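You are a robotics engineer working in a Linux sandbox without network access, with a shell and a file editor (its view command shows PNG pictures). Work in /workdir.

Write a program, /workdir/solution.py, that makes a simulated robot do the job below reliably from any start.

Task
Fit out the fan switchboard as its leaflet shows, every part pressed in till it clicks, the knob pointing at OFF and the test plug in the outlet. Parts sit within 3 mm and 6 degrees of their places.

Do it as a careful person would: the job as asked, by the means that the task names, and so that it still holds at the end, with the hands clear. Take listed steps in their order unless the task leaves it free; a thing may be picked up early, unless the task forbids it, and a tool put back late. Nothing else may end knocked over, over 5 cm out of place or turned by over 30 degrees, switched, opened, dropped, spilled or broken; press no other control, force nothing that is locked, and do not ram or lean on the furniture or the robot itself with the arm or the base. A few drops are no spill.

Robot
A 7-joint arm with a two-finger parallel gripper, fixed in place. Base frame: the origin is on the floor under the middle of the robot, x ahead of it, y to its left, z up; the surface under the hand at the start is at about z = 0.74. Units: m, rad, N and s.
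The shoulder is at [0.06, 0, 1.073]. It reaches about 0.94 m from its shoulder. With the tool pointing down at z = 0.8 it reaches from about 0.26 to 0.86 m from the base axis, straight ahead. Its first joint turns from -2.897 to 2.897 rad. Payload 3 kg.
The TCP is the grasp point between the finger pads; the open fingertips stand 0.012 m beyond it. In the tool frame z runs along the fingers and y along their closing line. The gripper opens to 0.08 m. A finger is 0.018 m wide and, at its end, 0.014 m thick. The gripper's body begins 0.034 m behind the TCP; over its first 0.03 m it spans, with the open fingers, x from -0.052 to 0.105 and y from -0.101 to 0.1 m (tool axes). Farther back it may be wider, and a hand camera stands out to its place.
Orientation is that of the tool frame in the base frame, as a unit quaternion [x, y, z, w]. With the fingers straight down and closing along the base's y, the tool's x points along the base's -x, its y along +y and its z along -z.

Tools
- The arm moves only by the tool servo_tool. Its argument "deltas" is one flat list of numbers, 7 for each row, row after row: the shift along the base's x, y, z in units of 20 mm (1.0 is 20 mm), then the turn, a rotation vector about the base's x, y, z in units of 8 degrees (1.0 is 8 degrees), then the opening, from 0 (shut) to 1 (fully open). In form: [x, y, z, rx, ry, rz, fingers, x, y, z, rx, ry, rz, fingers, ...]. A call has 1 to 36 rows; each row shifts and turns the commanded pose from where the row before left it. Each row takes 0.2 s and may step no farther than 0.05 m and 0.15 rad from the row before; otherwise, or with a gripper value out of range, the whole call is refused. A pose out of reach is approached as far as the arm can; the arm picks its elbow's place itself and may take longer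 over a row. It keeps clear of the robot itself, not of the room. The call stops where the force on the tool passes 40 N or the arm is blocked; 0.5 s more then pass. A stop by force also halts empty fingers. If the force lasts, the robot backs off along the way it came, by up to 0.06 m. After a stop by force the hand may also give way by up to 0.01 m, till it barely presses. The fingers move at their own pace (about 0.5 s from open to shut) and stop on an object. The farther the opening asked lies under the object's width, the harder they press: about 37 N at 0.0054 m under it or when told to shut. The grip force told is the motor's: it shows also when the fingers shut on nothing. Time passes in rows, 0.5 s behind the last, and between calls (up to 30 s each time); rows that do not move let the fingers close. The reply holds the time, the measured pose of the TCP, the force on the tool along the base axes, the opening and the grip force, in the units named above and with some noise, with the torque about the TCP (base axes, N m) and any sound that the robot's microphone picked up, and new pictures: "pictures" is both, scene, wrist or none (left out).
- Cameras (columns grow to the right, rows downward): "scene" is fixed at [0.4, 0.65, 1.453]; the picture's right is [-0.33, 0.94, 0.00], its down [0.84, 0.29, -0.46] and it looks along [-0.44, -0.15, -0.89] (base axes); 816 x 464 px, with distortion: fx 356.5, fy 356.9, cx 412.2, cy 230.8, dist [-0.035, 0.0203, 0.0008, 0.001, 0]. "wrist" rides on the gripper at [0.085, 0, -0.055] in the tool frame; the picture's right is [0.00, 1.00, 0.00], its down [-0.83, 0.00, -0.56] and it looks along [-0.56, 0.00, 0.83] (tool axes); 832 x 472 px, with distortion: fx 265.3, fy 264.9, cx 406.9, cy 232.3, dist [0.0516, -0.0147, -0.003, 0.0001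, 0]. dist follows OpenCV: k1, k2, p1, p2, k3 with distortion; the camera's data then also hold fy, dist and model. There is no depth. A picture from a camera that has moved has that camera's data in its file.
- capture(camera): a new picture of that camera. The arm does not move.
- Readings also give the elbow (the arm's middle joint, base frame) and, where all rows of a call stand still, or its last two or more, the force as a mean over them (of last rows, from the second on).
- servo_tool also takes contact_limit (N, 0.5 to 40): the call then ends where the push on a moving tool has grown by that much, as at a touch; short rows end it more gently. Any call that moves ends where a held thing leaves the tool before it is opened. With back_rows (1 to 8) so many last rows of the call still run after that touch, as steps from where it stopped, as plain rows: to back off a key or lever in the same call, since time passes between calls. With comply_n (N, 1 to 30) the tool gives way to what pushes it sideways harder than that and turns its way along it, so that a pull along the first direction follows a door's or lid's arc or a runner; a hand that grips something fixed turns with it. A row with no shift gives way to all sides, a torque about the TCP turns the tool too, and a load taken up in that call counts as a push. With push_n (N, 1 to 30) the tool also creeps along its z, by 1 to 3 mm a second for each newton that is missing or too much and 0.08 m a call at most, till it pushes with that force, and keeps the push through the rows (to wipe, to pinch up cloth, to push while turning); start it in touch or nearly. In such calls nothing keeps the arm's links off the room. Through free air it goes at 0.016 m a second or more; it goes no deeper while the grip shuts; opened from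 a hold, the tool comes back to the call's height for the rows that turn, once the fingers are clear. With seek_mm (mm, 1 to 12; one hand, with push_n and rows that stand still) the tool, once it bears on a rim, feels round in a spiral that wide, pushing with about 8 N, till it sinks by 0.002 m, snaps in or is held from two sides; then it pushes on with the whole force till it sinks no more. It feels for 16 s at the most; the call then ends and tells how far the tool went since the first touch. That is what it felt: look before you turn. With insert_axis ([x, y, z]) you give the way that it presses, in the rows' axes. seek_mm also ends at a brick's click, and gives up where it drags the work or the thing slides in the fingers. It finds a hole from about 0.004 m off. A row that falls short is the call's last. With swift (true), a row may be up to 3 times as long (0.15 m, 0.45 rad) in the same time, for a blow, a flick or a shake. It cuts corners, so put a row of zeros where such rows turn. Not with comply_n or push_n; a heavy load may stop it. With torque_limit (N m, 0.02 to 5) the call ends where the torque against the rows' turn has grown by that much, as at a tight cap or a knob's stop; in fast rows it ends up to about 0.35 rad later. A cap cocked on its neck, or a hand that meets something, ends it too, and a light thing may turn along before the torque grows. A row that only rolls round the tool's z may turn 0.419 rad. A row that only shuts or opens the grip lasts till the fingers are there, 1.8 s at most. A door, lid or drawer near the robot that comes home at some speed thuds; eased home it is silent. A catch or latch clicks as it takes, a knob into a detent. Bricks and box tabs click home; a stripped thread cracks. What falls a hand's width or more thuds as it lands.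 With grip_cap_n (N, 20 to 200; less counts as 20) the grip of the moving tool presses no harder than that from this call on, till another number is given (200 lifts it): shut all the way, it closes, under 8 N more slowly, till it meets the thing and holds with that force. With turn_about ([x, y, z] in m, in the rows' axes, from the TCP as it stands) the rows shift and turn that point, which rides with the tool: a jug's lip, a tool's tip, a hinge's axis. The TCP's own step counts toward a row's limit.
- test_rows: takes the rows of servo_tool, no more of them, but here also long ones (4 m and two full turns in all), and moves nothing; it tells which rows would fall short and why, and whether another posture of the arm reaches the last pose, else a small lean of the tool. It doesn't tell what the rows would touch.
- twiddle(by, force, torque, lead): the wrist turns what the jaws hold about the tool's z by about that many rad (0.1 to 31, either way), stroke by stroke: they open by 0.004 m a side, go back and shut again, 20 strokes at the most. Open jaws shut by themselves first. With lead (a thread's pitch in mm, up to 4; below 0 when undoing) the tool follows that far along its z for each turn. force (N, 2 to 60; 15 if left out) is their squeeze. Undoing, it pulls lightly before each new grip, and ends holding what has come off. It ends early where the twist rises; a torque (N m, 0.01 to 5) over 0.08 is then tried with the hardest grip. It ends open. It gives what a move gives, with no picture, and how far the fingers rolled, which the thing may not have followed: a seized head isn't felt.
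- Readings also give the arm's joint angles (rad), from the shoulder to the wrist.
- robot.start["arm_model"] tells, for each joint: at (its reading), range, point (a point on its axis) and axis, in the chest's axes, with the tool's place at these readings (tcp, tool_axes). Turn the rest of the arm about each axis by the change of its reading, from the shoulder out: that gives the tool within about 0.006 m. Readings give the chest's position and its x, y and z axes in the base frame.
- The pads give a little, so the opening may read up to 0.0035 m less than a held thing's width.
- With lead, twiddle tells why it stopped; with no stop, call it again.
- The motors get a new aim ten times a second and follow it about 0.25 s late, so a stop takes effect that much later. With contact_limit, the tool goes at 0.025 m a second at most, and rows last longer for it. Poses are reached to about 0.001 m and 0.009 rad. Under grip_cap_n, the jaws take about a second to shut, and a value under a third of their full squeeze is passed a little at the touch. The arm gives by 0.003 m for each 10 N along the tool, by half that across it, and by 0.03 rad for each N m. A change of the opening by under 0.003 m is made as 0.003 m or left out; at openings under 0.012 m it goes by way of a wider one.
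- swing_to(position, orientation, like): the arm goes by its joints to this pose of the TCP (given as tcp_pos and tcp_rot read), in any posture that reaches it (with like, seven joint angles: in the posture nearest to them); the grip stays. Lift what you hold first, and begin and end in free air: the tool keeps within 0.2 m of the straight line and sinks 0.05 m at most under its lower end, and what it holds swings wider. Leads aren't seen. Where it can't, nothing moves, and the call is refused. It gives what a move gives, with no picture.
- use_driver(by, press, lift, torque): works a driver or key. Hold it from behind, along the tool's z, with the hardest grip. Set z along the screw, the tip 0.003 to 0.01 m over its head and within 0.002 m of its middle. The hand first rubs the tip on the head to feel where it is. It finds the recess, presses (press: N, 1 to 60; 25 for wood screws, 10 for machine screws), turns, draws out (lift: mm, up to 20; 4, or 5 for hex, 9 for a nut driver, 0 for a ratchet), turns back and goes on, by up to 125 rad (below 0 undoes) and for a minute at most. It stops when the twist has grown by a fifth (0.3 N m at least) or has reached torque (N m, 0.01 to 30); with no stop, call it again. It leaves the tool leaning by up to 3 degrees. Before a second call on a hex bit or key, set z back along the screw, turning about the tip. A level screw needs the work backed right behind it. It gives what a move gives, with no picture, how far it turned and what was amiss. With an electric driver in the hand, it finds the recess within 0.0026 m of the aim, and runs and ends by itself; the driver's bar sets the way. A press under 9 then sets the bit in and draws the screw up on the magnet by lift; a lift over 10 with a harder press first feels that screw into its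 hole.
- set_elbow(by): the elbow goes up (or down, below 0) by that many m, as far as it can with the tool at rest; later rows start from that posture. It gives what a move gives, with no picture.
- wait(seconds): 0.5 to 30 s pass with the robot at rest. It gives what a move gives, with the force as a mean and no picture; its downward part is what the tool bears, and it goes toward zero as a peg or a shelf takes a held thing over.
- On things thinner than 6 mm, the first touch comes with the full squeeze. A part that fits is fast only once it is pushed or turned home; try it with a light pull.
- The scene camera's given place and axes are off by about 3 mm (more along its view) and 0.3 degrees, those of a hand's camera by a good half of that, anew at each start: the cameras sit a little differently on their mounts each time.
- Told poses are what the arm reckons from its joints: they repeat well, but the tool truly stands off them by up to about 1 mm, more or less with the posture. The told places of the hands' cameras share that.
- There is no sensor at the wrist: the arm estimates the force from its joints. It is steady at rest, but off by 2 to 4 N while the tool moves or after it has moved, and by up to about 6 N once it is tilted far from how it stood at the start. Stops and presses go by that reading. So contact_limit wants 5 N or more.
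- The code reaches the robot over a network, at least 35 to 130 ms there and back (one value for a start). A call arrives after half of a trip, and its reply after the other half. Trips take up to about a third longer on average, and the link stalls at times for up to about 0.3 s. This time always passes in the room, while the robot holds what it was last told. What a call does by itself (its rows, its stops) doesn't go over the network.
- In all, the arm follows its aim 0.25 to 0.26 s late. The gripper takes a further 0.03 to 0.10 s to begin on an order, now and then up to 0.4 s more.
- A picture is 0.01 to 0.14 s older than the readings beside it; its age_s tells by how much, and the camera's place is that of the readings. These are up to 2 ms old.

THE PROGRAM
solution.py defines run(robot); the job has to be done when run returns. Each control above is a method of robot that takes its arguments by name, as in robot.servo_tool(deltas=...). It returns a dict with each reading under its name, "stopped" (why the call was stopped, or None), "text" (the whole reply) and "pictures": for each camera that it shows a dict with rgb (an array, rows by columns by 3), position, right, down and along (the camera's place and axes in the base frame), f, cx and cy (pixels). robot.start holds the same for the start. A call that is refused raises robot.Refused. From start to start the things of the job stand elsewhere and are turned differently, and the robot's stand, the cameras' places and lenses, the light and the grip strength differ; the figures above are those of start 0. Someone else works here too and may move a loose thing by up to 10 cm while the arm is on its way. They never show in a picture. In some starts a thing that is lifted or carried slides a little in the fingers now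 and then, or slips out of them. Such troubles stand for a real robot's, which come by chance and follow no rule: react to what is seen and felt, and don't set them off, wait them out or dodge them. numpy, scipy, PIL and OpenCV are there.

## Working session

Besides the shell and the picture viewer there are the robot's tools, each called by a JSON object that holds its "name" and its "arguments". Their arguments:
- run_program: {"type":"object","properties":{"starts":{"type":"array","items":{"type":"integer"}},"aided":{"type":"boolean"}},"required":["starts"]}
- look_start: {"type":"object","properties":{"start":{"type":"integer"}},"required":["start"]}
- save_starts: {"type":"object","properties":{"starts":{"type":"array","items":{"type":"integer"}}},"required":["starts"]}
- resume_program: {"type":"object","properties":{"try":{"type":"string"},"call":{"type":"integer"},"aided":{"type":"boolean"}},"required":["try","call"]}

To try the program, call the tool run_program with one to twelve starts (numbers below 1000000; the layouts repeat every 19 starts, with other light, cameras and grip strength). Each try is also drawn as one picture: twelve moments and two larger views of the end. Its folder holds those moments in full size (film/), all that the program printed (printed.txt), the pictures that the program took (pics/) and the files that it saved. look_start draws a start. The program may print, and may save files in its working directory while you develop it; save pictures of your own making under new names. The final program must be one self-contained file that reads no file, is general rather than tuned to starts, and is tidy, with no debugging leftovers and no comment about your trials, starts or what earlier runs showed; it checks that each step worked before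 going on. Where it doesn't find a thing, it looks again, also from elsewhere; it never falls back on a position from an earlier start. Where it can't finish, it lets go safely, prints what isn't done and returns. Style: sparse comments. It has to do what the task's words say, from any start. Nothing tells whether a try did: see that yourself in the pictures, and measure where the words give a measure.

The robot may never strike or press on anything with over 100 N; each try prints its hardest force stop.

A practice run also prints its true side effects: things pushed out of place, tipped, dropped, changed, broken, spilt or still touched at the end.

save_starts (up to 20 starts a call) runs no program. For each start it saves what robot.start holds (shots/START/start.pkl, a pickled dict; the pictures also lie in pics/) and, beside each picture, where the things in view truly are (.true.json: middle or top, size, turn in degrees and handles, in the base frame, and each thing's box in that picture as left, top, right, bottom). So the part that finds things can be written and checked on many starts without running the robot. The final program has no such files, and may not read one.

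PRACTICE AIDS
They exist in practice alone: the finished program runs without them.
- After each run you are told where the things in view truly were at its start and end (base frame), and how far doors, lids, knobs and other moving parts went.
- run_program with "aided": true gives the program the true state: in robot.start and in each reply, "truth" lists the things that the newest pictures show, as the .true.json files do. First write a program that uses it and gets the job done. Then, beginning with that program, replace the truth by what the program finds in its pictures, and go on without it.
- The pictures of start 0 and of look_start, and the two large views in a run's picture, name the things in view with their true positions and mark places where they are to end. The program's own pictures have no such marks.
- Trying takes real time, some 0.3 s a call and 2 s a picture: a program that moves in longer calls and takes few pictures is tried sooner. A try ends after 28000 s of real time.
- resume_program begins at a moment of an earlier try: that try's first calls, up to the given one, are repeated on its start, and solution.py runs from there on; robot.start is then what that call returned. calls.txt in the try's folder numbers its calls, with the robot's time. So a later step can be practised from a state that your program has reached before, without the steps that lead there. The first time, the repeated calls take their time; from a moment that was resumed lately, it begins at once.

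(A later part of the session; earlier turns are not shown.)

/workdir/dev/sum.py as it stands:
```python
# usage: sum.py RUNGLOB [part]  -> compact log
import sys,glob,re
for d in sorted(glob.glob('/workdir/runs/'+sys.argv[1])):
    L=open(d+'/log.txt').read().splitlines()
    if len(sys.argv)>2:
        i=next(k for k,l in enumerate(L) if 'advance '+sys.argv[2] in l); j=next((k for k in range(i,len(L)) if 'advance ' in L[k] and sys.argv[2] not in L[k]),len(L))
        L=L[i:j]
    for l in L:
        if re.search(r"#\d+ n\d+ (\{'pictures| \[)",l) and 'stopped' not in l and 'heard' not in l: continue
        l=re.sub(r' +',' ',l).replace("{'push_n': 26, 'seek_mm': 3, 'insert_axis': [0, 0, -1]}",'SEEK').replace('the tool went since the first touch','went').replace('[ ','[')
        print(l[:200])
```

{"name": "run_program", "arguments": {"starts": [12,13,14,15,16,17,18]}}

```text
start 12: the program ran to its end; ended at 343 s after 187 calls; force stops 0; side effects: none; picture: runs/020_start12/film.png
truly, at the start (base frame, m): black fuse module middle [0.37, 0.417, 0.758], turned -38.0 degrees; red lamp module middle [0.153, 0.482, 0.755], turned -16.0 degrees; white switch module middle [0.252, 0.381, 0.756], turned 97.0 degrees; grey regulator module middle [0.075, 0.519, 0.759], turned 165.0 degrees; white switch module middle [0.203, 0.419, 0.756], turned -68.0 degrees; white outlet module middle [-0.001, 0.591, 0.754], turned -116.0 degrees; cover frame middle [0.312, 0.715, 0.745], turned 121.0 degrees; speed knob middle [0.084, 0.678, 0.749], turned -141.0 degrees; orange test plug middle [0.439, 0.482, 0.761], turned -118.0 degrees; red t-shirt middle [0.509, 0.285, 0.757], its own corners (two of the hem, then the upper outer ends) [[0.619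, 0.312, 0.757], [0.474, 0.373, 0.753], [0.348, 0.199, 0.761], [0.444, 0.166, 0.784]], the middle of its top edge [0.504, 0.224, 0.741], 36% lying open
truly, at the end (base frame, m): black fuse module middle [0.192, 0.607, 0.78], turned -45.0 degrees; red lamp module middle [0.208, 0.591, 0.778], turned -45.0 degrees; white switch module middle [0.272, 0.528, 0.778], turned 135.0 degrees; grey regulator module middle [0.248, 0.551, 0.782], turned -45.0 degrees; white switch module middle [0.224, 0.576, 0.778], turned -45.0 degrees; white outlet module middle [0.295, 0.504, 0.777], turned -45.0 degrees; cover frame middle [0.248, 0.551, 0.785], turned 135.0 degrees; speed knob middle [0.248, 0.551, 0.8], turned -45.0 degrees; orange test plug middle [0.296, 0.504, 0.796], turned -45.0 degrees; red t-shirt middle [0.509, 0.285, 0.757], its own corners (two of the hem, then the upper outer ends) [[0.619, 0.312, 0.757], [0.474, 0.373, 0.753], [0.348, 0.199, 0.761], [0.444, 0.166, 0.784]], the middle of its top edge [0.504, 0.224, 0.741], 36% lying open; switchboard leaflet middle [0.492, 0.813, 0.873], turned -42.0 degrees; yellow scrap tray middle [-0.028, 0.728, 0.752], turned -45.0 degrees
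  78.4 TROUBLE the lamp is not where it was
All parts have clicked home.
 342.9 end {'calls': 187, 'views': 46}

start 13: the program ran to its end; ended at 285 s after 151 calls; force stops 0; side effects: none; picture: runs/020_start13/film.png
truly, at the start (base frame, m): black fuse module middle [0.227, 0.343, 0.758], turned -21.0 degrees; red lamp module middle [0.156, 0.348, 0.755], turned 126.0 degrees; white switch module middle [0.111, 0.453, 0.756], turned 167.0 degrees; grey regulator module middle [0.329, 0.318, 0.759], turned -106.0 degrees; white switch module middle [0.031, 0.502, 0.756], turned -43.0 degrees; white outlet module middle [0.182, 0.75, 0.754], turned -153.0 degrees; cover frame middle [0.347, 0.591, 0.745], turned 122.0 degrees; speed knob middle [0.116, 0.706, 0.749], turned -119.0 degrees; orange test plug middle [0.458, 0.436, 0.762], turned -137.0 degrees; yellow scrap tray middle [-0.028, 0.658, 0.752], turned -45.0 degrees; white grille middle [-0.159, 0.774, 0.822], turned -45.0 degrees; red spinner nut middle [-0.159, 0.774, 0.815], turned -45.0 degrees
truly, at the end (base frame, m): black fuse module middle [0.192, 0.537, 0.78], turned -45.0 degrees; red lamp module middle [0.208, 0.521, 0.778], turned 135.0 degrees; white switch module middle [0.224, 0.505, 0.778], turned 135.0 degrees; grey regulator module middle [0.248, 0.481, 0.782], turned -45.0 degrees; white switch module middle [0.272, 0.457, 0.778], turned -45.0 degrees; white outlet module middle [0.295, 0.433, 0.777], turned -45.0 degrees; cover frame middle [0.248, 0.481, 0.785], turned -45.0 degrees; speed knob middle [0.248, 0.481, 0.8], turned -44.0 degrees; orange test plug middle [0.296, 0.434, 0.796], turned -45.0 degrees; red t-shirt middle [0.509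, 0.215, 0.757], its own corners (two of the hem, then the upper outer ends) [[0.619, 0.241, 0.757], [0.474, 0.302, 0.753], [0.348, 0.128, 0.761], [0.444, 0.095, 0.784]], the middle of its top edge [0.504, 0.154, 0.741], 36% lying open; switchboard leaflet middle [0.477, 0.745, 0.873], turned -49.0 degrees; yellow scrap tray middle [-0.028, 0.658, 0.752], turned -45.0 degrees
All parts have clicked home.
 284.5 end {'calls': 151, 'views': 36}

start 14: the program ran to its end; ended at 293 s after 150 calls; force stops 0; side effects: none; picture: runs/020_start14/film.png
truly, at the start (base frame, m): black fuse module middle [0.057, 0.459, 0.758], turned -97.0 degrees; red lamp module middle [0.174, 0.355, 0.755], turned 45.0 degrees; white switch module middle [0.158, 0.427, 0.756], turned 158.0 degrees; grey regulator module middle [0.382, 0.414, 0.759], turned 77.0 degrees; white switch module middle [0.244, 0.344, 0.756], turned 41.0 degrees; white outlet module middle [-0.007, 0.511, 0.754], turned 137.0 degrees; cover frame middle [0.289, 0.692, 0.745], turned -52.0 degrees; speed knob middle [0.102, 0.725, 0.749], turned -5.0 degrees; orange test plug middle [0.433, 0.559, 0.761], turned 50.0 degrees; red t-shirt middle [0.474, 0.25, 0.757], its own corners (two of the hem, then the upper outer ends) [[0.583, 0.277, 0.757], [0.439, 0.338, 0.753], [0.312, 0.164, 0.761], [0.408, 0.13, 0.784]], the middle of its top edge [0.469, 0.189, 0.741], 36% lying open; switchboard leaflet middle [0.464, 0.771, 0.873], turned -46.0 degrees
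truly, at the end (base frame, m): black fuse module middle [0.156, 0.572, 0.78], turned -45.0 degrees; red lamp module middle [0.173, 0.556, 0.778], turned 135.0 degrees; white switch module middle [0.188, 0.54, 0.778], turned 135.0 degrees; grey regulator module middle [0.212, 0.516, 0.782], turned -45.0 degrees; white switch module middle [0.236, 0.492, 0.778], turned 135.0 degrees; white outlet module middle [0.26, 0.468, 0.777], turned -45.0 degrees; cover frame middle [0.212, 0.516, 0.785], turned -45.0 degrees; speed knob middle [0.212, 0.516, 0.8], turned -45.0 degrees; orange test plug middle [0.261, 0.469, 0.796], turned -45.0 degrees; red t-shirt middle [0.474, 0.25, 0.757], its own corners (two of the hem, then the upper outer ends) [[0.583, 0.277, 0.757], [0.439, 0.338, 0.753], [0.312, 0.164, 0.761], [0.408, 0.13, 0.784]], the middle of its top edge [0.469, 0.189, 0.741], 36% lying open; switchboard leaflet middle [0.464, 0.771, 0.873], turned -46.0 degrees; yellow scrap tray middle [-0.064, 0.693, 0.752], turned -45.0 degrees
All parts have clicked home.
 292.6 end {'calls': 150, 'views': 36}

start 15: the program ran to its end; ended at 290 s after 155 calls; force stops 0; side effects: none; picture: runs/020_start15/film.png
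truly, at the start (base frame, m): black fuse module middle [0.39, 0.001, 0.758], turned 35.0 degrees; red lamp module middle [0.556, -0.055, 0.755], turned -65.0 degrees; white switch module middle [0.353, 0.172, 0.756], turned 117.0 degrees; grey regulator module middle [0.489, -0.088, 0.759], turned -6.0 degrees; white switch module middle [0.637, 0.34, 0.756], turned -36.0 degrees; white outlet module middle [0.374, 0.287, 0.754], turned 9.0 degrees; cover frame middle [0.674, 0.171, 0.745], turned -92.0 degrees; speed knob middle [0.59, 0.278, 0.749], turned -176.0 degrees; orange test plug middle [0.621, -0.046, 0.763], turned 94.0 degrees; yellow scrap tray middle [0.445, 0.435, 0.752], turned -90.0 degrees; cracked impeller middle [0.62, 0.443, 0.756], turned -90.0 degrees; white grille middle [0.435, 0.61, 0.822], turned -90.0 degrees; red spinner nut middle [0.435, 0.61, 0.815], turned -90.0 degrees
truly, at the end (base frame, m): black fuse module middle [0.515, 0.194, 0.78], turned 90.0 degrees; red lamp module middle [0.515, 0.171, 0.778], turned -90.0 degrees; white switch module middle [0.515, 0.081, 0.778], turned 90.0 degrees; grey regulator module middle [0.515, 0.115, 0.782], turned -90.0 degrees; white switch module middle [0.515, 0.149, 0.778], turned -90.0 degrees; white outlet module middle [0.515, 0.048, 0.777], turned -90.0 degrees; cover frame middle [0.515, 0.115, 0.785], turned -90.0 degrees; speed knob middle [0.515, 0.115, 0.8], turned -91.0 degrees; orange test plug middle [0.516, 0.048, 0.796], turned -90.0 degrees; red t-shirt middle [0.512, -0.258, 0.757], its own corners (two of the hem, then the upper outer ends) [[0.608, -0.317, 0.757], [0.549, -0.172, 0.753], [0.337, -0.205, 0.761], [0.381, -0.297, 0.784]], the middle of its top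 edge [0.465, -0.298, 0.741], 36% lying open; switchboard leaflet middle [0.863, 0.121, 0.873], turned -86.0 degrees; yellow scrap tray middle [0.445, 0.435, 0.752], turned -90.0 degrees
All parts have clicked home.
 290.2 end {'calls': 155, 'views': 37}

start 16: the program ran to its end; ended at 419 s after 229 calls; force stops 0; side effects: none; picture: runs/020_start16/film.png
truly, at the start (base frame, m): black fuse module middle [0.393, 0.388, 0.758], turned 165.0 degrees; red lamp module middle [0.203, 0.369, 0.755], turned 98.0 degrees; white switch module middle [0.173, 0.706, 0.756], turned -114.0 degrees; grey regulator module middle [0.282, 0.273, 0.759], turned 169.0 degrees; white switch module middle [0.098, 0.51, 0.756], turned -55.0 degrees; white outlet module middle [0.063, 0.567, 0.754], turned -142.0 degrees; cover frame middle [0.364, 0.623, 0.745], turned -42.0 degrees; speed knob middle [0.159, 0.428, 0.749], turned -101.0 degrees; orange test plug middle [0.448, 0.432, 0.761], turned -102.0 degrees; red t-shirt middle [0.545, 0.25, 0.757], its own corners (two of the hem, then the upper outer ends) [[0.654, 0.277, 0.757], [0.51, 0.338, 0.753], [0.383, 0.164, 0.761], [0.479, 0.13, 0.784]], the middle of its top edge [0.54, 0.189, 0.741], 36% lying open
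truly, at the end (base frame, m): black fuse module middle [0.227, 0.572, 0.78], turned 135.0 degrees; red lamp module middle [0.243, 0.556, 0.779], turned 135.0 degrees; white switch module middle [0.259, 0.54, 0.778], turned -45.0 degrees; grey regulator module middle [0.283, 0.516, 0.782], turned -45.0 degrees; white switch module middle [0.307, 0.492, 0.778], turned -45.0 degrees; white outlet module middle [0.331, 0.468, 0.777], turned -45.0 degrees; cover frame middle [0.283, 0.516, 0.785], turned 135.0 degrees; speed knob middle [0.283, 0.516, 0.8], turned -43.0 degrees; orange test plug middle [0.331, 0.469, 0.796], turned -45.0 degrees; switchboard leaflet middle [0.473, 0.761, 0.873], turned -45.0 degrees; red t-shirt middle [0.545, 0.25, 0.757], its own corners (two of the hem, then the upper outer ends) [[0.654, 0.277, 0.757], [0.51, 0.338, 0.753], [0.383, 0.164, 0.761], [0.479, 0.13, 0.784]], the middle of its top edge [0.54, 0.189, 0.741], 36% lying open; yellow scrap tray middle [0.007, 0.693, 0.752], turned -45.0 degrees
  59.5 TROUBLE the fuse is not where it was
All parts have clicked home.
 419.0 end {'calls': 229, 'views': 50}

start 17: the program ran to its end; ended at 1241 s after 635 calls; force stops 1, the hardest at 40 N; side effects: none; picture: runs/020_start17/film.png
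truly, at the start (base frame, m): black fuse module middle [0.144, 0.458, 0.758], turned -50.0 degrees; red lamp module middle [0.5, 0.497, 0.755], turned -99.0 degrees; white switch module middle [0.187, 0.337, 0.756], turned -73.0 degrees; grey regulator module middle [0.426, 0.462, 0.759], turned -148.0 degrees; white switch module middle [0.036, 0.617, 0.756], turned -141.0 degrees; white outlet module middle [0.074, 0.669, 0.754], turned -132.0 degrees; cover frame middle [0.276, 0.65, 0.745], turned -40.0 degrees; speed knob middle [0.065, 0.476, 0.749], turned 8.0 degrees; orange test plug middle [0.441, 0.571, 0.761], turned 141.0 degrees; yellow scrap tray middle [-0.064, 0.693, 0.752], turned -45.0 degrees
truly, at the end (base frame, m): black fuse module middle [0.156, 0.572, 0.78], turned -45.0 degrees; red lamp module middle [0.172, 0.556, 0.778], turned -45.0 degrees; white switch module middle [0.188, 0.54, 0.779], turned -45.0 degrees; grey regulator module middle [0.212, 0.517, 0.804], turned -33.0 degrees; white switch module middle [0.236, 0.492, 0.778], turned -46.0 degrees; white outlet module middle [0.26, 0.468, 0.777], turned -45.0 degrees; cover frame middle [0.212, 0.516, 0.785], turned -45.0 degrees; speed knob middle [0.207, 0.523, 0.821], turned -125.0 degrees; orange test plug middle [0.441, 0.571, 0.761], turned 141.0 degrees; cracked impeller middle [0.055, 0.822, 0.756], turned -45.0 degrees; yellow scrap tray middle [-0.064, 0.693, 0.752], turned -45.0 degrees; switchboard leaflet middle [0.42, 0.789, 0.873], turned -46.0 degrees; white grille middle [-0.194, 0.81, 0.822], turned -45.0 degrees; exhaust fan leaflet middle [0.077, 1.081, 0.873], turned -45.0 degrees
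 314.4 TROUBLE the knob has clicked but is not seen in its place
 396.6 TROUBLE the knob does not go in
 432.8 TROUBLE the knob is not to be seen
 476.9 TROUBLE the knob is not to be seen
 518.1 TROUBLE the knob is not to be seen
 559.4 TROUBLE the knob is not to be seen
 601.9 TROUBLE the knob is not to be seen
 644.1 TROUBLE the knob is not to be seen
 685.5 TROUBLE the knob is not to be seen
 724.6 TROUBLE the knob is not to be seen
 764.4 TROUBLE the knob is not to be seen
 803.3 TROUBLE the knob is not to be seen
 842.9 TROUBLE the knob is not to be seen
 883.6 TROUBLE the knob is not to be seen
 948.1 TROUBLE the knob is not seen the same way twice
 978.7 TROUBLE the knob is not to be seen
1021.3 TROUBLE the knob is not to be seen
1063.6 TROUBLE the knob is not to be seen
1105.7 TROUBLE the knob is not to be seen
1150.2 TROUBLE the knob is not to be seen
1190.8 TROUBLE the knob is not to be seen
1229.7 TROUBLE the knob is not to be seen
Stopped: the knob is not to be seen.
Not fitted: knob, test plug.
1241.2 end {'calls': 635, 'views': 192}

start 18: the program ran to its end; ended at 1154 s after 532 calls; force stops 1, the hardest at 40 N; side effects: none; picture: runs/020_start18/film.png
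truly, at the start (base frame, m): black fuse module middle [0.302, 0.341, 0.758], turned 109.0 degrees; red lamp module middle [0.376, 0.373, 0.755], turned -152.0 degrees; white switch module middle [0.136, 0.585, 0.756], turned 75.0 degrees; grey regulator module middle [0.244, 0.422, 0.759], turned -145.0 degrees; white switch module middle [0.501, 0.504, 0.756], turned 21.0 degrees; white outlet module middle [0.093, 0.663, 0.754], turned -78.0 degrees; cover frame middle [0.388, 0.734, 0.745], turned -45.0 degrees; speed knob middle [0.268, 0.734, 0.749], turned 177.0 degrees; orange test plug middle [0.41, 0.445, 0.761], turned 89.0 degrees; yellow scrap tray middle [0.007, 0.764, 0.752], turned -45.0 degrees
truly, at the end (base frame, m): black fuse module middle [0.227, 0.643, 0.78], turned 135.0 degrees; red lamp module middle [0.243, 0.627, 0.778], turned -45.0 degrees; white switch module middle [0.259, 0.611, 0.778], turned 134.0 degrees; grey regulator module middle [0.278, 0.586, 0.802], turned -24.0 degrees; white switch module middle [0.307, 0.563, 0.778], turned 135.0 degrees; white outlet module middle [0.331, 0.539, 0.777], turned -45.0 degrees; cover frame middle [0.283, 0.587, 0.785], turned -45.0 degrees; speed knob middle [0.286, 0.575, 0.814], turned 1.0 degrees; orange test plug middle [0.383, 0.431, 0.761], turned 86.0 degrees; cracked impeller middle [0.126, 0.893, 0.756], turned -45.0 degrees; yellow scrap tray middle [0.007, 0.764, 0.752], turned -45.0 degrees; switchboard leaflet middle [0.531, 0.84, 0.873], turned -47.0 degrees; white grille middle [-0.124, 0.88, 0.822], turned -45.0 degrees
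 255.1 TROUBLE the arm was stopped on its way
 385.1 TROUBLE the hand finds no way to take the cover frame
 460.4 TROUBLE the knob has clicked but is not seen in its place
 529.0 TROUBLE the knob has turned in the fingers
 562.2 TROUBLE the hand finds no way to take the knob
 619.1 TROUBLE the hand finds no way to take the knob
 673.1 TROUBLE the hand finds no way to take the knob
 730.2 TROUBLE the knob is not to be seen
 771.8 TROUBLE the knob is not to be seen
 809.6 TROUBLE the hand finds no way to take the knob
 864.6 TROUBLE the hand finds no way to take the knob
 918.0 TROUBLE the hand finds no way to take the knob
 975.2 TROUBLE the hand finds no way to take the knob
1030.9 TROUBLE the hand finds no way to take the knob
1090.1 TROUBLE the hand finds no way to take the knob
Stopped: the hand finds no way to take the knob.
Not fitted: knob, test plug.
1154.3 end {'calls': 532, 'views': 152}
```

```bash
cd /workdir; wc -l src/*.py; python3 dev/sum.py 020_start17 knob | head -150
```

```text
   64 src/a_base.py
  189 src/b_shapes.py
  365 src/c_vision.py
  117 src/d_arm.py
   80 src/e_parts.py
  151 src/f_bench.py
  105 src/g_plan.py
  372 src/h_job.py
 1443 total
 289.8 advance knob (call 145)
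 289.8 take knob (call 145)
 289.8 plan knob grip [0. 0. -18. 0. 0. -50.] gap 37 rest None 0.1s
 294.6 view 35
 294.6 track [-74.7 -133. -38.7 0.3 0.9 52.7] moved [0.3 -0.5 0.5 0. -0.3 0.1] e0.83 c0.60 m0.81
 297.5 #149 n4 {'contact_limit': 8} [-74.8 -132.7 -21. 140.3 -112.7 0.2] miss [-0.3 0.2 0.3 0. 0.2 0.2] F [0.5, -1.9, 0.4] op 37.0 
 300.0 insert knob (call 151)
 302.4 line_up knob (call 152)
 303.5 view 36
 303.5 track [-0.3 0.5 41.3 -1. -0.3 73. ] moved [-0.2 0.4 0.1 -0. -0. 72.5] e0.65 c0.42 m0.00
 310.8 #155 n2 SEEK [1.1 -1.4 30.2 -35.5 -176.3 -0.4] miss [-2.3 -1.1 12.7 -0.2 0.3 0. ] F [-0.4, -0.1, 0.4] op 22.8 ['went: [0.0001, -0.0023, -0.00', 'heard: snap', 'stopped in row 2: it sank and bea
 313.3 inspect knob (call 157)
 314.4 view 37
 314.4 track [-0.4 -0. 12.3 0.1 -0.5 -72.4] moved [-0.4 -0. 1.3 0.1 -0.5 -72.4] e0.86 c0.67 m0.85
 314.4 TROUBLE the knob has clicked but is not seen in its place
 314.4 free_hand (call 158)
 314.4 advance knob (call 158)
 314.4 survey (call 158)
 320.5 view 38
 324.4 view 39
 327.9 view 40
 331.6 view 41
 336.1 view 42
 339.2 view 43
 343.2 view 44
 343.2 track [-0.3 -0. 11. -0.2 0.4 -71.7] moved [-0.3 -0. 0. -0.2 0.4 -71.7] e0.78 c0.86 m0.81
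 343.2 board [213.3 516.5 778.9] mount [-0.4 0.9 1.1 0.1 -0.3 -0.1]
 343.2 knob [-0.3 -0. 11. -0.2 0.4 -71.7]
 343.2 test plug [123.3 200.8 -40.3 0.2 1. -174.2]
 343.2 advance knob (call 179)
 343.2 take knob (call 179)
 343.2 plan knob grip [0. 0. -18. 0. 0. 90.] gap 37 rest None 0.1s
 355.4 view 45
 355.4 track [-0. -0.4 11.4 -0.4 0.4 -72.5] moved [0.5 0.2 0.4 -0.1 -0. -0.7] e0.82 c0.92 m0.79
 358.2 #183 n4 {'contact_limit': 8} [-0. -0.5 29.4 177.8 27.3 -0.5] miss [-0.2 0.1 -0. 0.2 0.2 0.1] F [1.4, -1.8, 0.8] op 36.9 
 360.9 #185 n4 [0.7 -0.9 74.2 177.8 27.3 -0.5] miss [0.5 0.7 -0.4 0. 0. -0. ] F [0.4, -1.0, 0.2] op 23.2 ['heard: pop']
 360.9 insert knob (call 185)
 364.0 line_up knob (call 186)
 365.0 view 46
 365.0 track [0. 0.2 41.8 0.1 -0.5 0.1] moved [0.3 0.2 0.5 -0. -0. 0.1] e0.72 c0.88 m0.00
 375.7 #189 n2 SEEK [-0.2 -2. 41.1 -127.9 -125.4 -1.2] miss [-4. -0. 12.6 -0.3 1. 0.9] F [0.0, -3.3, 1.2] op 23.2 ['went: [-0.0032, -0.0029, -0.0', 'stopped in row 2: it sank and bears again, or is he
 376.5 line_up knob (call 190)
 377.6 view 47
 377.6 track [0. -1. 44.3 1.2 2.3 4.3] moved [0.3 -0.6 4.1 1.2 2.3 4.3] e0.62 c0.86 m0.00
 379.4 #192 n4 [-0.5 1.5 52.8 130.2 120.4 1. ] miss [0.2 0.5 -14.4 -0.2 -0.2 0.2] F [-0.3, -2.1, -0.8] op 23.2 ['stopped in row 4: the force on the tool passed its limit at ']
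 387.2 #193 n2 SEEK [-1.4 -0.2 42.8 129.7 121.1 0.5] miss [-1.6 -1.1 10. 0.3 -0.1 -0.6] F [0.2, -0.6, 1.1] op 23.2 ['went: [-0.0021, -0.001, -0.00', 'stopped in row 2: it sank and bears again, or is h
 388.0 line_up knob (call 194)
 389.1 view 48
 389.1 track [-0.1 0.5 41.3 -0.8 -1.9 0.1] moved [0.1 -0.5 4.3 0.4 0.1 4.5] e0.96 c0.89 m0.00
 395.7 #197 n2 SEEK [-1.2 0.5 42.3 130.1 122.3 -2.3] miss [-1.3 -0.7 9. -0.3 -2.3 -0.9] F [-0.8, -1.7, 0.1] op 23.2 ['went: [-0.0014, -0.0004, -0.0', 'stopped in row 2: it sank and bears again, or is 
 396.6 TROUBLE the knob does not go in
 396.6 free_hand (call 198)
 400.5 #200 n1 {'contact_limit': 6} [0.6 0.3 55.6 177.2 27.4 -0.1] miss [0.4 -0.3 -26.2 -0.5 0.3 -0. ] F [0.3, -3.6, 2.2] op 23.2 ['stopped in row 1: the force on the tool changed by as much a']
 403.4 advance knob (call 202)
 403.4 survey (call 202)
 409.4 view 49
 413.6 view 50
 417.3 view 51
 421.0 view 52
 425.6 view 53
 428.7 view 54
 432.8 view 55
 432.8 track [-3.6 1.1 29.8 3.7 20. 109.1] moved [-3.6 1.1 18.8 3.7 20. 109.1] e0.36 c0.85 m0.28
 432.8 board [213.5 516.6 777.7] mount [-1.5 0.5 2.1 0.1 -0.1 -0. ]
 432.8 knob None
 432.8 test plug [123.3 200.9 -40.1 0.5 0.4 -173.9]
 432.8 TROUBLE the knob is not to be seen
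 432.8 free_hand (call 223)
 432.8 advance knob (call 223)
 432.8 survey (call 223)
 452.7 view 56
 457.4 view 57
 461.6 view 58
 465.4 view 59
 469.8 view 60
 472.8 view 61
 476.9 view 62
 476.9 track [1.3 6.5 23.4 -0.2 -2.3 109.6] moved [1.3 6.5 12.4 -0.2 -2.3 109.6] e0.33 c0.81 m0.24
 476.9 board [213.5 516.6 777.9] mount [-1.5 0.8 1.7 0.2 -0. -0. ]
 476.9 knob None
 476.9 test plug [123. 200.7 -39.9 0.3 0.2 -174.1]
 476.9 TROUBLE the knob is not to be seen
 476.9 free_hand (call 244)
 476.9 advance knob (call 244)
 476.9 survey (call 244)
 494.4 view 63
 499.1 view 64
 502.8 view 65
 506.4 view 66
 510.9 view 67
 514.1 view 68
 518.1 view 69
 518.1 track [7.3 5.9 20.8 -1.9 -7. -38.8] moved [7.3 5.9 9.8 -1.9 -7. -38.8] e0.32 c0.83 m0.25
 518.1 board [213.5 516.5 776.8] mount [-0.7 0.6 2.8 0.2 -0.3 -0.1]
 518.1 knob None
 518.1 test plug [123.1 201.6 -40.1 0.9 2. -173.9]
 518.1 TROUBLE the knob is not to be seen
 518.1 free_hand (call 265)
 518.1 advance knob (call 265)
 518.1 survey (call 265)
 536.0 view 70
 540.5 view 71
 544.3 view 72
 548.0 view 73
 552.5 view 74
 555.5 view 75
 559.4 view 76
 559.4 track [3.3 1.9 33. -13.2 4.9 105.9] moved [3.3 1.9 22. -13.2 4.9 105.9] e0.35 c0.86 m0.29
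 559.4 board [213.4 516.5 777.5] mount [-1.3 0.4 2.5 0.1 -0.1 -0. ]
 559.4 knob None
 559.4 test plug [122.9 200.7 -39.3 0. 0.6 -173.9]
 559.4 TROUBLE the knob is not to be seen
 559.4 free_hand (call 286)
 559.4 advance knob (call 286)
 559.4 survey (call 286)
 577.7 view 77
 582.2 view 78
 586.3 view 79
 590.1 view 80
 594.4 view 81
 597.7 view 82
 601.9 view 83
 601.9 track [-4. 4.1 30.6 11.3 -0.9 108. ] moved [-4. 4.1 19.6 11.3 -0.9 108. ] e0.30 c0.82 m0.29
 601.9 board [213.5 516.6 778. ] mount [-1.5 0.1 2.1 -0. -0. -0. ]
 601.9 knob None
 601.9 test plug [123.2 200.5 -39.3 -0. 0.7 -174. ]
 601.9 TROUBLE the knob is not to be seen
 601.9 free_hand (call 307)
 601.9 advance knob (call 307)
 601.9 survey (call 307)
 620.2 view 84
 624.7 view 85
 628.9 view 86
 632.6 view 87
 637.1 view 88
 640.0 view 89
 644.1 view 90
 644.1 track [-7.6 3.1 19. 3.6 1.5 111. ] moved [-7.6 3.1 8. 3.6 1.5 111. ] e0.34 c0.84 m0.15
 644.1 board [213.5 516.5 777.4] mount [-1.1 -0. 2.5 -0. -0.1 0. ]
 644.1 knob None
 644.1 test plug [122.9 201.1 -39.3 -0.1 0.7 -174.1]
 644.1 TROUBLE the knob is not to be seen
 644.1 free_hand (call 328)
 644.1 advance knob (call 328)
 644.1 survey (call 328)
 661.5 view 91
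 665.9 view 92
 669.8 view 93
 673.7 view 94
 678.2 view 95
```

```bash
cd /workdir; cat src/h_job.py
```

```text
# ---------------------------------------------------------------- the job

CAMERA = np.array([0.085, 0, -0.055])
# The camera's place over the bench in mm, and the hand's heading and pitch in degrees.
LOOKOUTS = ((0, -40, 270, 90, -28), (-200, -60, 230, 25, -12), (-120, -170, 220, 75, -10),
            (140, -170, 220, 110, -10), (200, 20, 220, 180, -12), (190, 130, 230, 200, -12),
            (-100, 100, 240, 180, -20))
FOUND = 0.95
STEPS_PER_PART = 24


def overlaps(shape, place, things):
    return any(other.holds(apply(inv(where) @ place, shape.skin[0] - 3 * MM * shape.skin[1])).mean()
               > 0.08 for other, where in things)


class Job:
    def __init__(self, robot):
        self.arm = Arm(robot)
        self.parts = parts_in_order()
        self.bench = None
        self.mount = np.eye(4)
        self.surveys = 0
        self.held = self.grip = self.hold = self.way_back = None

    # ------------------------------------------------------------ moving and looking

    def go(self, goal):
        load = np.zeros((1, 3))
        if self.held:
            load = apply(inv(self.hold), np.vstack([self.held.shape.skin[0], self.held.shape.corners]))
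        if not self.arm.move(*plan_route(self.bench, self.arm.tool, goal, self.arm.gap, load)):
            raise Trouble("the arm was stopped on its way")
        if norm((self.arm.tool - goal)[:3, 3]) > 3 * MM:
            self.arm.move(goal)

    def look(self):
        self.arm.stay(pictures="wrist")
        return View(self.arm.state["pictures"]["wrist"], self.arm.tool, self.arm.opening, self.mount)

    def find_board(self):
        """Looks down from above, to both sides if need be, until the board is seen."""
        self.arm.gap = 0.08
        start = self.arm.tool
        spots = grid(spaced(-0.9, 0.9, 0.008), spaced(-0.9, 0.9, 0.008), [TABLE]).reshape(-1, 3)
        spots = spots[np.abs(norm(spots[:, :2], axis=1) - 0.58) < 0.3]
        for aside in (0, -25, 25, -50, 50):
            heading = np.arctan2(start[1, 3], start[0, 3]) + aside * DEG
            self.arm.move(at_height(self.arm.tool, 1.05), hand_pose(
                (0.5 * np.cos(heading), 0.5 * np.sin(heading), 1.05), heading, -30 * DEG))
            view = self.look()
            green = view.colours[(*view.cells(view.project(spots)), MAT)] > 0.5
            if green.sum() > 100:
                on_mat = spots[within(wrapped(spots[green, :2]), spots[:, :2])]
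                board = search(BOARD, on_mat, [view], tries=3)[0]
                if board.merit > 0.8:
                    self.bench = Bench(board.place, self.parts)
                    return
        raise Trouble("the switchboard is not to be seen")

    def walk_round(self):
        views = []
        for lookout in LOOKOUTS:
            x, y, z, heading, pitch = lookout + CHANCE.uniform(-1, 1, 5) * (
                [25, 15, 10, 12, 4] if self.surveys else 0)
            hand = hand_pose((0, 0, 0), heading * DEG, pitch * DEG)
            for share in (1, 0.75, 0.5):
                eye = np.array([x * share, y * share, z]) * MM
                goal = self.bench.frame @ nudged(hand, eye - apply(hand, CAMERA))
                if self.arm.reaches(goal):
                    self.go(goal)
                    views.append(self.look())
                    break
        return views

    def calibrate(self, views):
        """Fits the board together with how the camera sits on its mount."""
        def fit_from(start):
            def model(amounts):
                return start @ pose(amounts[:3], amounts[3:6]), pose(amounts[6:9], amounts[9:])
            amounts, agreement = match_edges(
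                self.bench.assembly, views, model, np.r_[leeway(3, [0.3, 0.3, 2]), leeway(2, 0.3)],
                reaches=(6, 4, 3, 2, 1.5, 1.2))
            return agreement, *model(amounts)

        spots = self.bench.floor[::4, ::4].reshape(-1, 3)
        spots = spots[norm(spots - self.bench.frame[:3, 3], axis=1) < 0.12]
        seen = search(BOARD, spots, views, tries=1)[0].place
        if seen[:3, 0] @ self.bench.board[:3, 0] < 0:
            seen = seen @ HALF_TURN
        agreement, board, self.mount = max(fit_from(self.bench.board), fit_from(seen),
                                           key=lambda found: found[0])
        if agreement < 0.3:
            raise Trouble("the switchboard cannot be made out")
        for view in views:
            view.mount = self.mount
        if not self.parts[0].offered and end_dividers(board, views).argmax():
            board = fit_from(board @ HALF_TURN)[1]
        self.bench = Bench(board, self.parts)

    def find_in_seat(self, part, views):
        seat = self.bench.seat(part)
        near = best_views(views, apply(seat, part.shape.corners), 3)
        sighting = track(part.shape, [nudged(seat, Z * part.stroke * share) for share in (0, 0.5, 1)],
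                         near, leeway([1, 1, 2], 1), leeway(3, 5), self.bench.things())
        if sighting.merit > FOUND and sighting.edges > (0.45 if part.clicked else 0.55):
            part.place = sighting.place
        else:
            part.clicked = False

    def find_parts(self, views):
        """Gives each loose part the best sighting that no other thing accounts for."""
        loose = [part for part in self.parts if not part.home]
        for part in loose:
            part.place = None
        if loose[0].offered:
            self.find_in_seat(loose[0], views)
        sightings = []
        for spots, least in zip(self.bench.spots(), (1.3, 1.2, 1.1)):
            things = self.bench.things()
            for shape, place in things[1:]:
                spots = spots[norm(spots - apply(place, shape.middle), axis=1) > 0.025]
            for shape in dict.fromkeys(part.shape for part in loose if part.place is None):
                sightings += zip(repeat(shape), search(shape, spots, views, things))
            sightings.sort(key=lambda pair: -pair[1].merit - 10 * pair[0].radius)
            for shape, sighting in sightings:
                wanted = [part for part in loose if part.shape is shape and part.place is None]
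                if wanted and sighting.merit > least and not overlaps(
                        shape, sighting.place, self.bench.things()):
                    wanted[0].place = sighting.place

    def survey(self):
        self.arm.gap = 0.08
        views = self.walk_round()
        self.surveys += 1
        self.calibrate(views)
        self.bench.outline_mat(views)
        self.find_parts(views)
        self.bench.map_the_rest(views)

    def look_again(self, part, likely):
        """Puts right the part's place from where the hand is, or forgets it if it isn't there."""
        sighting = track(part.shape, [part.place], [self.look()], likely, leeway(4, 5),
                         self.bench.things(part))
        part.place = sighting.place if sighting.merit > FOUND else None
        if part.place is None:
            raise Trouble(f"the {part.name} is not where it was")

    def look_in_hand(self, view):
        """Puts right how the part is held: squared by the fingers, slid down, or as it lay."""
        self.check_hold()
        squared, as_it_lay = view.tool @ inv([self.grip.tool, self.hold])
        sighting = track(self.held.shape, [squared, nudged(squared, -Z * 4 * MM), as_it_lay], [view],
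                         leeway([1.5, 1, 0.7], [0.25, 0.25, 0.3]), leeway([4, 1, 4], [1.5, 8, 1.5]),
                         tool=view.tool)
        if sighting.merit > FOUND:
            self.hold = inv(sighting.place) @ view.tool
        return sighting.merit > FOUND

    # ------------------------------------------------------------ handling

    def check_hold(self):
        if self.arm.opening < 0.012:
            raise Trouble(f"the {self.held.name} has left the fingers")

    def take(self, part):
        """Picks the part up; returns where it is to be set down, or None for its seat."""
        part.presses = 0
        for _ in range(4):
            planned, grip, rest = plan_move(self.bench, self.arm, part)
            part.place, self.arm.gap = planned, grip.gap
            self.go(nudged(taking(planned, grip), Z * HOVER))
            self.look_again(part, leeway([2, 2, 0.7], [0.4, 0.4, 2]))
            shift, rise, turn = part.misfit(planned)
            if max(shift, abs(rise)) < 3 * MM and turn < 6 * DEG:
                break
        else:
            raise Trouble(f"the {part.name} is not seen the same way twice")
        grasp, self.grip = taking(part.place, grip), grip
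        self.arm.move(nudged(grasp, Z * (HOVER - 0.01)), grasp, contact_limit=8)
        if norm((self.arm.tool - grasp)[:3, 3]) > 2.5 * MM:
            raise Trouble(f"the fingers met something on the way to the {part.name}")
        self.arm.set_gap(0)
        self.held, self.hold, self.way_back = part, inv(part.place) @ grasp, grasp
        part.place, part.clicked = None, False
        if not -4 * MM < self.arm.opening - grip.width < 2 * MM:
            raise Trouble(f"the fingers did not get hold of the {part.name}")
        self.arm.shift(Z * HOVER, step=0.015)
        self.check_hold()
        return rest

    def let_go(self, slack):
        if self.arm.opening > 0.012:
            self.held.place = self.arm.tool @ inv(self.hold)
        self.held = None
        self.arm.set_gap(self.arm.opening + slack)
        self.arm.shift(Z * HOVER, step=0.015)

    def lower_and_let_go(self, release):
        self.arm.move(release, contact_limit=6)
        self.let_go(slack=8 * MM)

    def set_down(self, rest):
        self.go(nudged(setting_down(self.held, rest, self.hold[None])[0], Z * 0.025))
        self.look_in_hand(self.look())
        self.lower_and_let_go(setting_down(self.held, rest, self.hold[None])[0])

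    def line_up(self, part):
        """Brings the held part just over its seat, going by one picture of both.

        Returns the tool's pose for the seated part."""
        view = self.look()
        if not self.look_in_hand(view):
            raise Trouble(f"the {part.name} cannot be made out in the fingers")
        board, agreement = fit(self.bench.assembly, self.bench.board, [view],
                               leeway([1, 1, 0.5], [0.1, 0.1, 0.3]),
                               [(part.shape, view.tool @ inv(self.hold))])
        if agreement < 0.3:
            raise Trouble("the switchboard is not where it was")
        seated = board @ part.seat @ self.hold
        if lean(seated) > 14 * DEG:
            raise Trouble(f"the {part.name} has turned in the fingers")
        self.arm.move(at_height(seated, view.tool[2, 3]), nudged(seated, Z * (part.stroke + 3 * MM)),
                      step=0.012)
        return seated

    def feel_in(self, part):
        """Feels for the seat with the held part and pushes it in; tells whether it entered."""
        seated, clicks = self.line_up(part), self.arm.clicks
        self.arm.stay(push_n=26, seek_mm=3, insert_axis=[0, 0, -1])
        self.check_hold()
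        if (self.arm.tool - seated)[2, 3] > part.stroke - 3 * MM:
            self.arm.move(nudged(seated, Z * (part.stroke + 0.02)))
            return False
        part.clicked = self.arm.push_until_click(clicks)
        return True

    def insert(self, part):
        self.go(nudged(self.bench.seat(part) @ self.hold, Z * (part.stroke + 0.02)))
        part.offered = True
        if part.shape is FRAME:
            self.arm.move(nudged(self.line_up(part), Z * (part.stroke - 3 * MM)), contact_limit=6)
        elif not any(self.feel_in(part) for _ in range(3)):
            raise Trouble(f"the {part.name} does not go in")
        self.let_go(slack=5 * MM)
        self.inspect(part)

    def press(self, part):
        clicks = self.arm.clicks
        part.presses += 1
        for x, y, z, gap in part.press_points:
            touch = self.bench.seat(part) @ hand_pose((x, y, z + 0.012), np.pi)
            self.arm.gap = gap
            self.go(nudged(touch, Z * (part.stroke + 0.012)))
            self.arm.move(touch, contact_limit=8)
            part.clicked |= self.arm.push_until_click(clicks)
            self.arm.shift(Z * HOVER)
            if part.clicked:
                break
        self.arm.gap = 0.07
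        self.inspect(part)

    def ease_frame_down(self, part):
        """Slides the frame, with both fingertips, off the modules' edges where it rides on them."""
        seat, ways, tried = self.bench.seat(part), np.array([X, -X, Y, -Y]), np.zeros(4)
        for _ in range(4):
            offset, corners = part.seen_from(seat), raised(box(180, 45), 0)
            moves = apply(offset, corners) - corners
            slide = moves[moves[:, 2] > moves[:, 2].max() - 3 * MM].mean(0)
            choice = np.argmax(ways @ (offset[2, :3] / DEG - 3 * slide / MM) - 8 * tried)
            tried[choice] += 1
            way = ways[choice]
            touch = hand_pose(Z * 16.5 * MM - way * ((part.shape.corners @ way).max() + 9 * MM),
                              np.pi if way[0] else np.pi / 2)
            beside, beyond = (seat @ nudged(touch, way * by * MM) for by in (-8, 2))
            self.arm.gap = 0.07 if way[1] else 0.05
            self.go(nudged(beside, Z * 0.025))
            if self.arm.move(beside, contact_limit=8):
                self.arm.move(beyond, step=3 * MM, contact_limit=10)
            self.arm.move(at_height(beside, self.arm.tool[2, 3]), nudged(beside, Z * HOVER))
            self.inspect(part)
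            if self.is_started(part):
                return

    def inspect(self, part):
        if part.clicked:
            part.place = self.bench.seat(part)
        self.look_again(part, leeway([0.7, 0.7, 2], 0.7) if part.clicked else leeway(3, 5))
        if part.clicked and not self.is_home(part):
            raise Trouble(f"the {part.name} has clicked but is not seen in its place")

    def is_home(self, part):
        if not part.clicked:
            return False
        shift, rise, turn = part.misfit(self.bench.seat(part))
        return shift < 3 * MM and abs(rise) < 4.5 * MM and turn < 6 * DEG

    def is_started(self, part):
        shift, rise, turn = part.misfit(self.bench.seat(part))
        return shift < 2.5 * MM and rise < part.stroke - 2.5 * MM and turn < 6 * DEG

    def rides_on_modules(self, part):
        shift, rise, turn = part.misfit(self.bench.seat(part))
        return part.shape is FRAME and shift < 5 * MM and turn < 12 * DEG and not self.is_started(part)

    # ------------------------------------------------------------ the steps

    def advance(self, part):
        self.grip = None
        if part.place is None:
            self.survey()
            if part.place is None:
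                raise Trouble(f"the {part.name} is not to be seen")
        elif self.is_started(part) and part.presses < 2:
            self.press(part)
        elif self.rides_on_modules(part):
            self.ease_frame_down(part)
        elif (rest := self.take(part)) is None:
            self.insert(part)
        else:
            self.set_down(rest)
        part.home = self.is_home(part)

    def free_hand(self):
        """Puts back what the hand still holds, and lifts the hand."""
        if self.held and self.arm.opening > 0.012:
            self.arm.move(*plan_route(self.bench, self.arm.tool, nudged(self.way_back, Z * 0.02),
                                      self.arm.gap, apply(inv(self.hold), self.held.shape.corners)))
            self.lower_and_let_go(self.way_back)
        elif self.held:
            self.held = None
        if self.arm.tool[2, 3] < TABLE + 0.1:
            self.arm.shift(Z * HOVER)

    def install(self, part):
        """Works on the part until it is home; after any trouble the bench is looked over anew."""
        reason = f"the {part.name} did not click home"
        for _ in range(STEPS_PER_PART):
            if part.home:
                break
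            try:
                self.advance(part)
            except Trouble as trouble:
                reason = trouble
                self.free_hand()
                part.place = None
                if self.grip is not None:
                    part.grips.cost[alike(part.grips, self.grip)] += 0.5
        if not part.home:
            raise Trouble(reason)

    def work(self):
        self.find_board()
        for part in self.parts:
            self.install(part)

    def withdraw(self):
        self.free_hand()
        self.arm.move(at_height(self.arm.tool, max(self.arm.tool[2, 3], TABLE + 0.22)))


def run(robot):
    job = Job(robot)
    try:
        job.work()
    except (Trouble, robot.Refused) as trouble:
        print(f"Stopped: {trouble}.")
    job.withdraw()
    left = [part.name for part in job.parts if not part.home]
    print(f"Not fitted: {', '.join(left)}." if left else "All parts have clicked home.")
```

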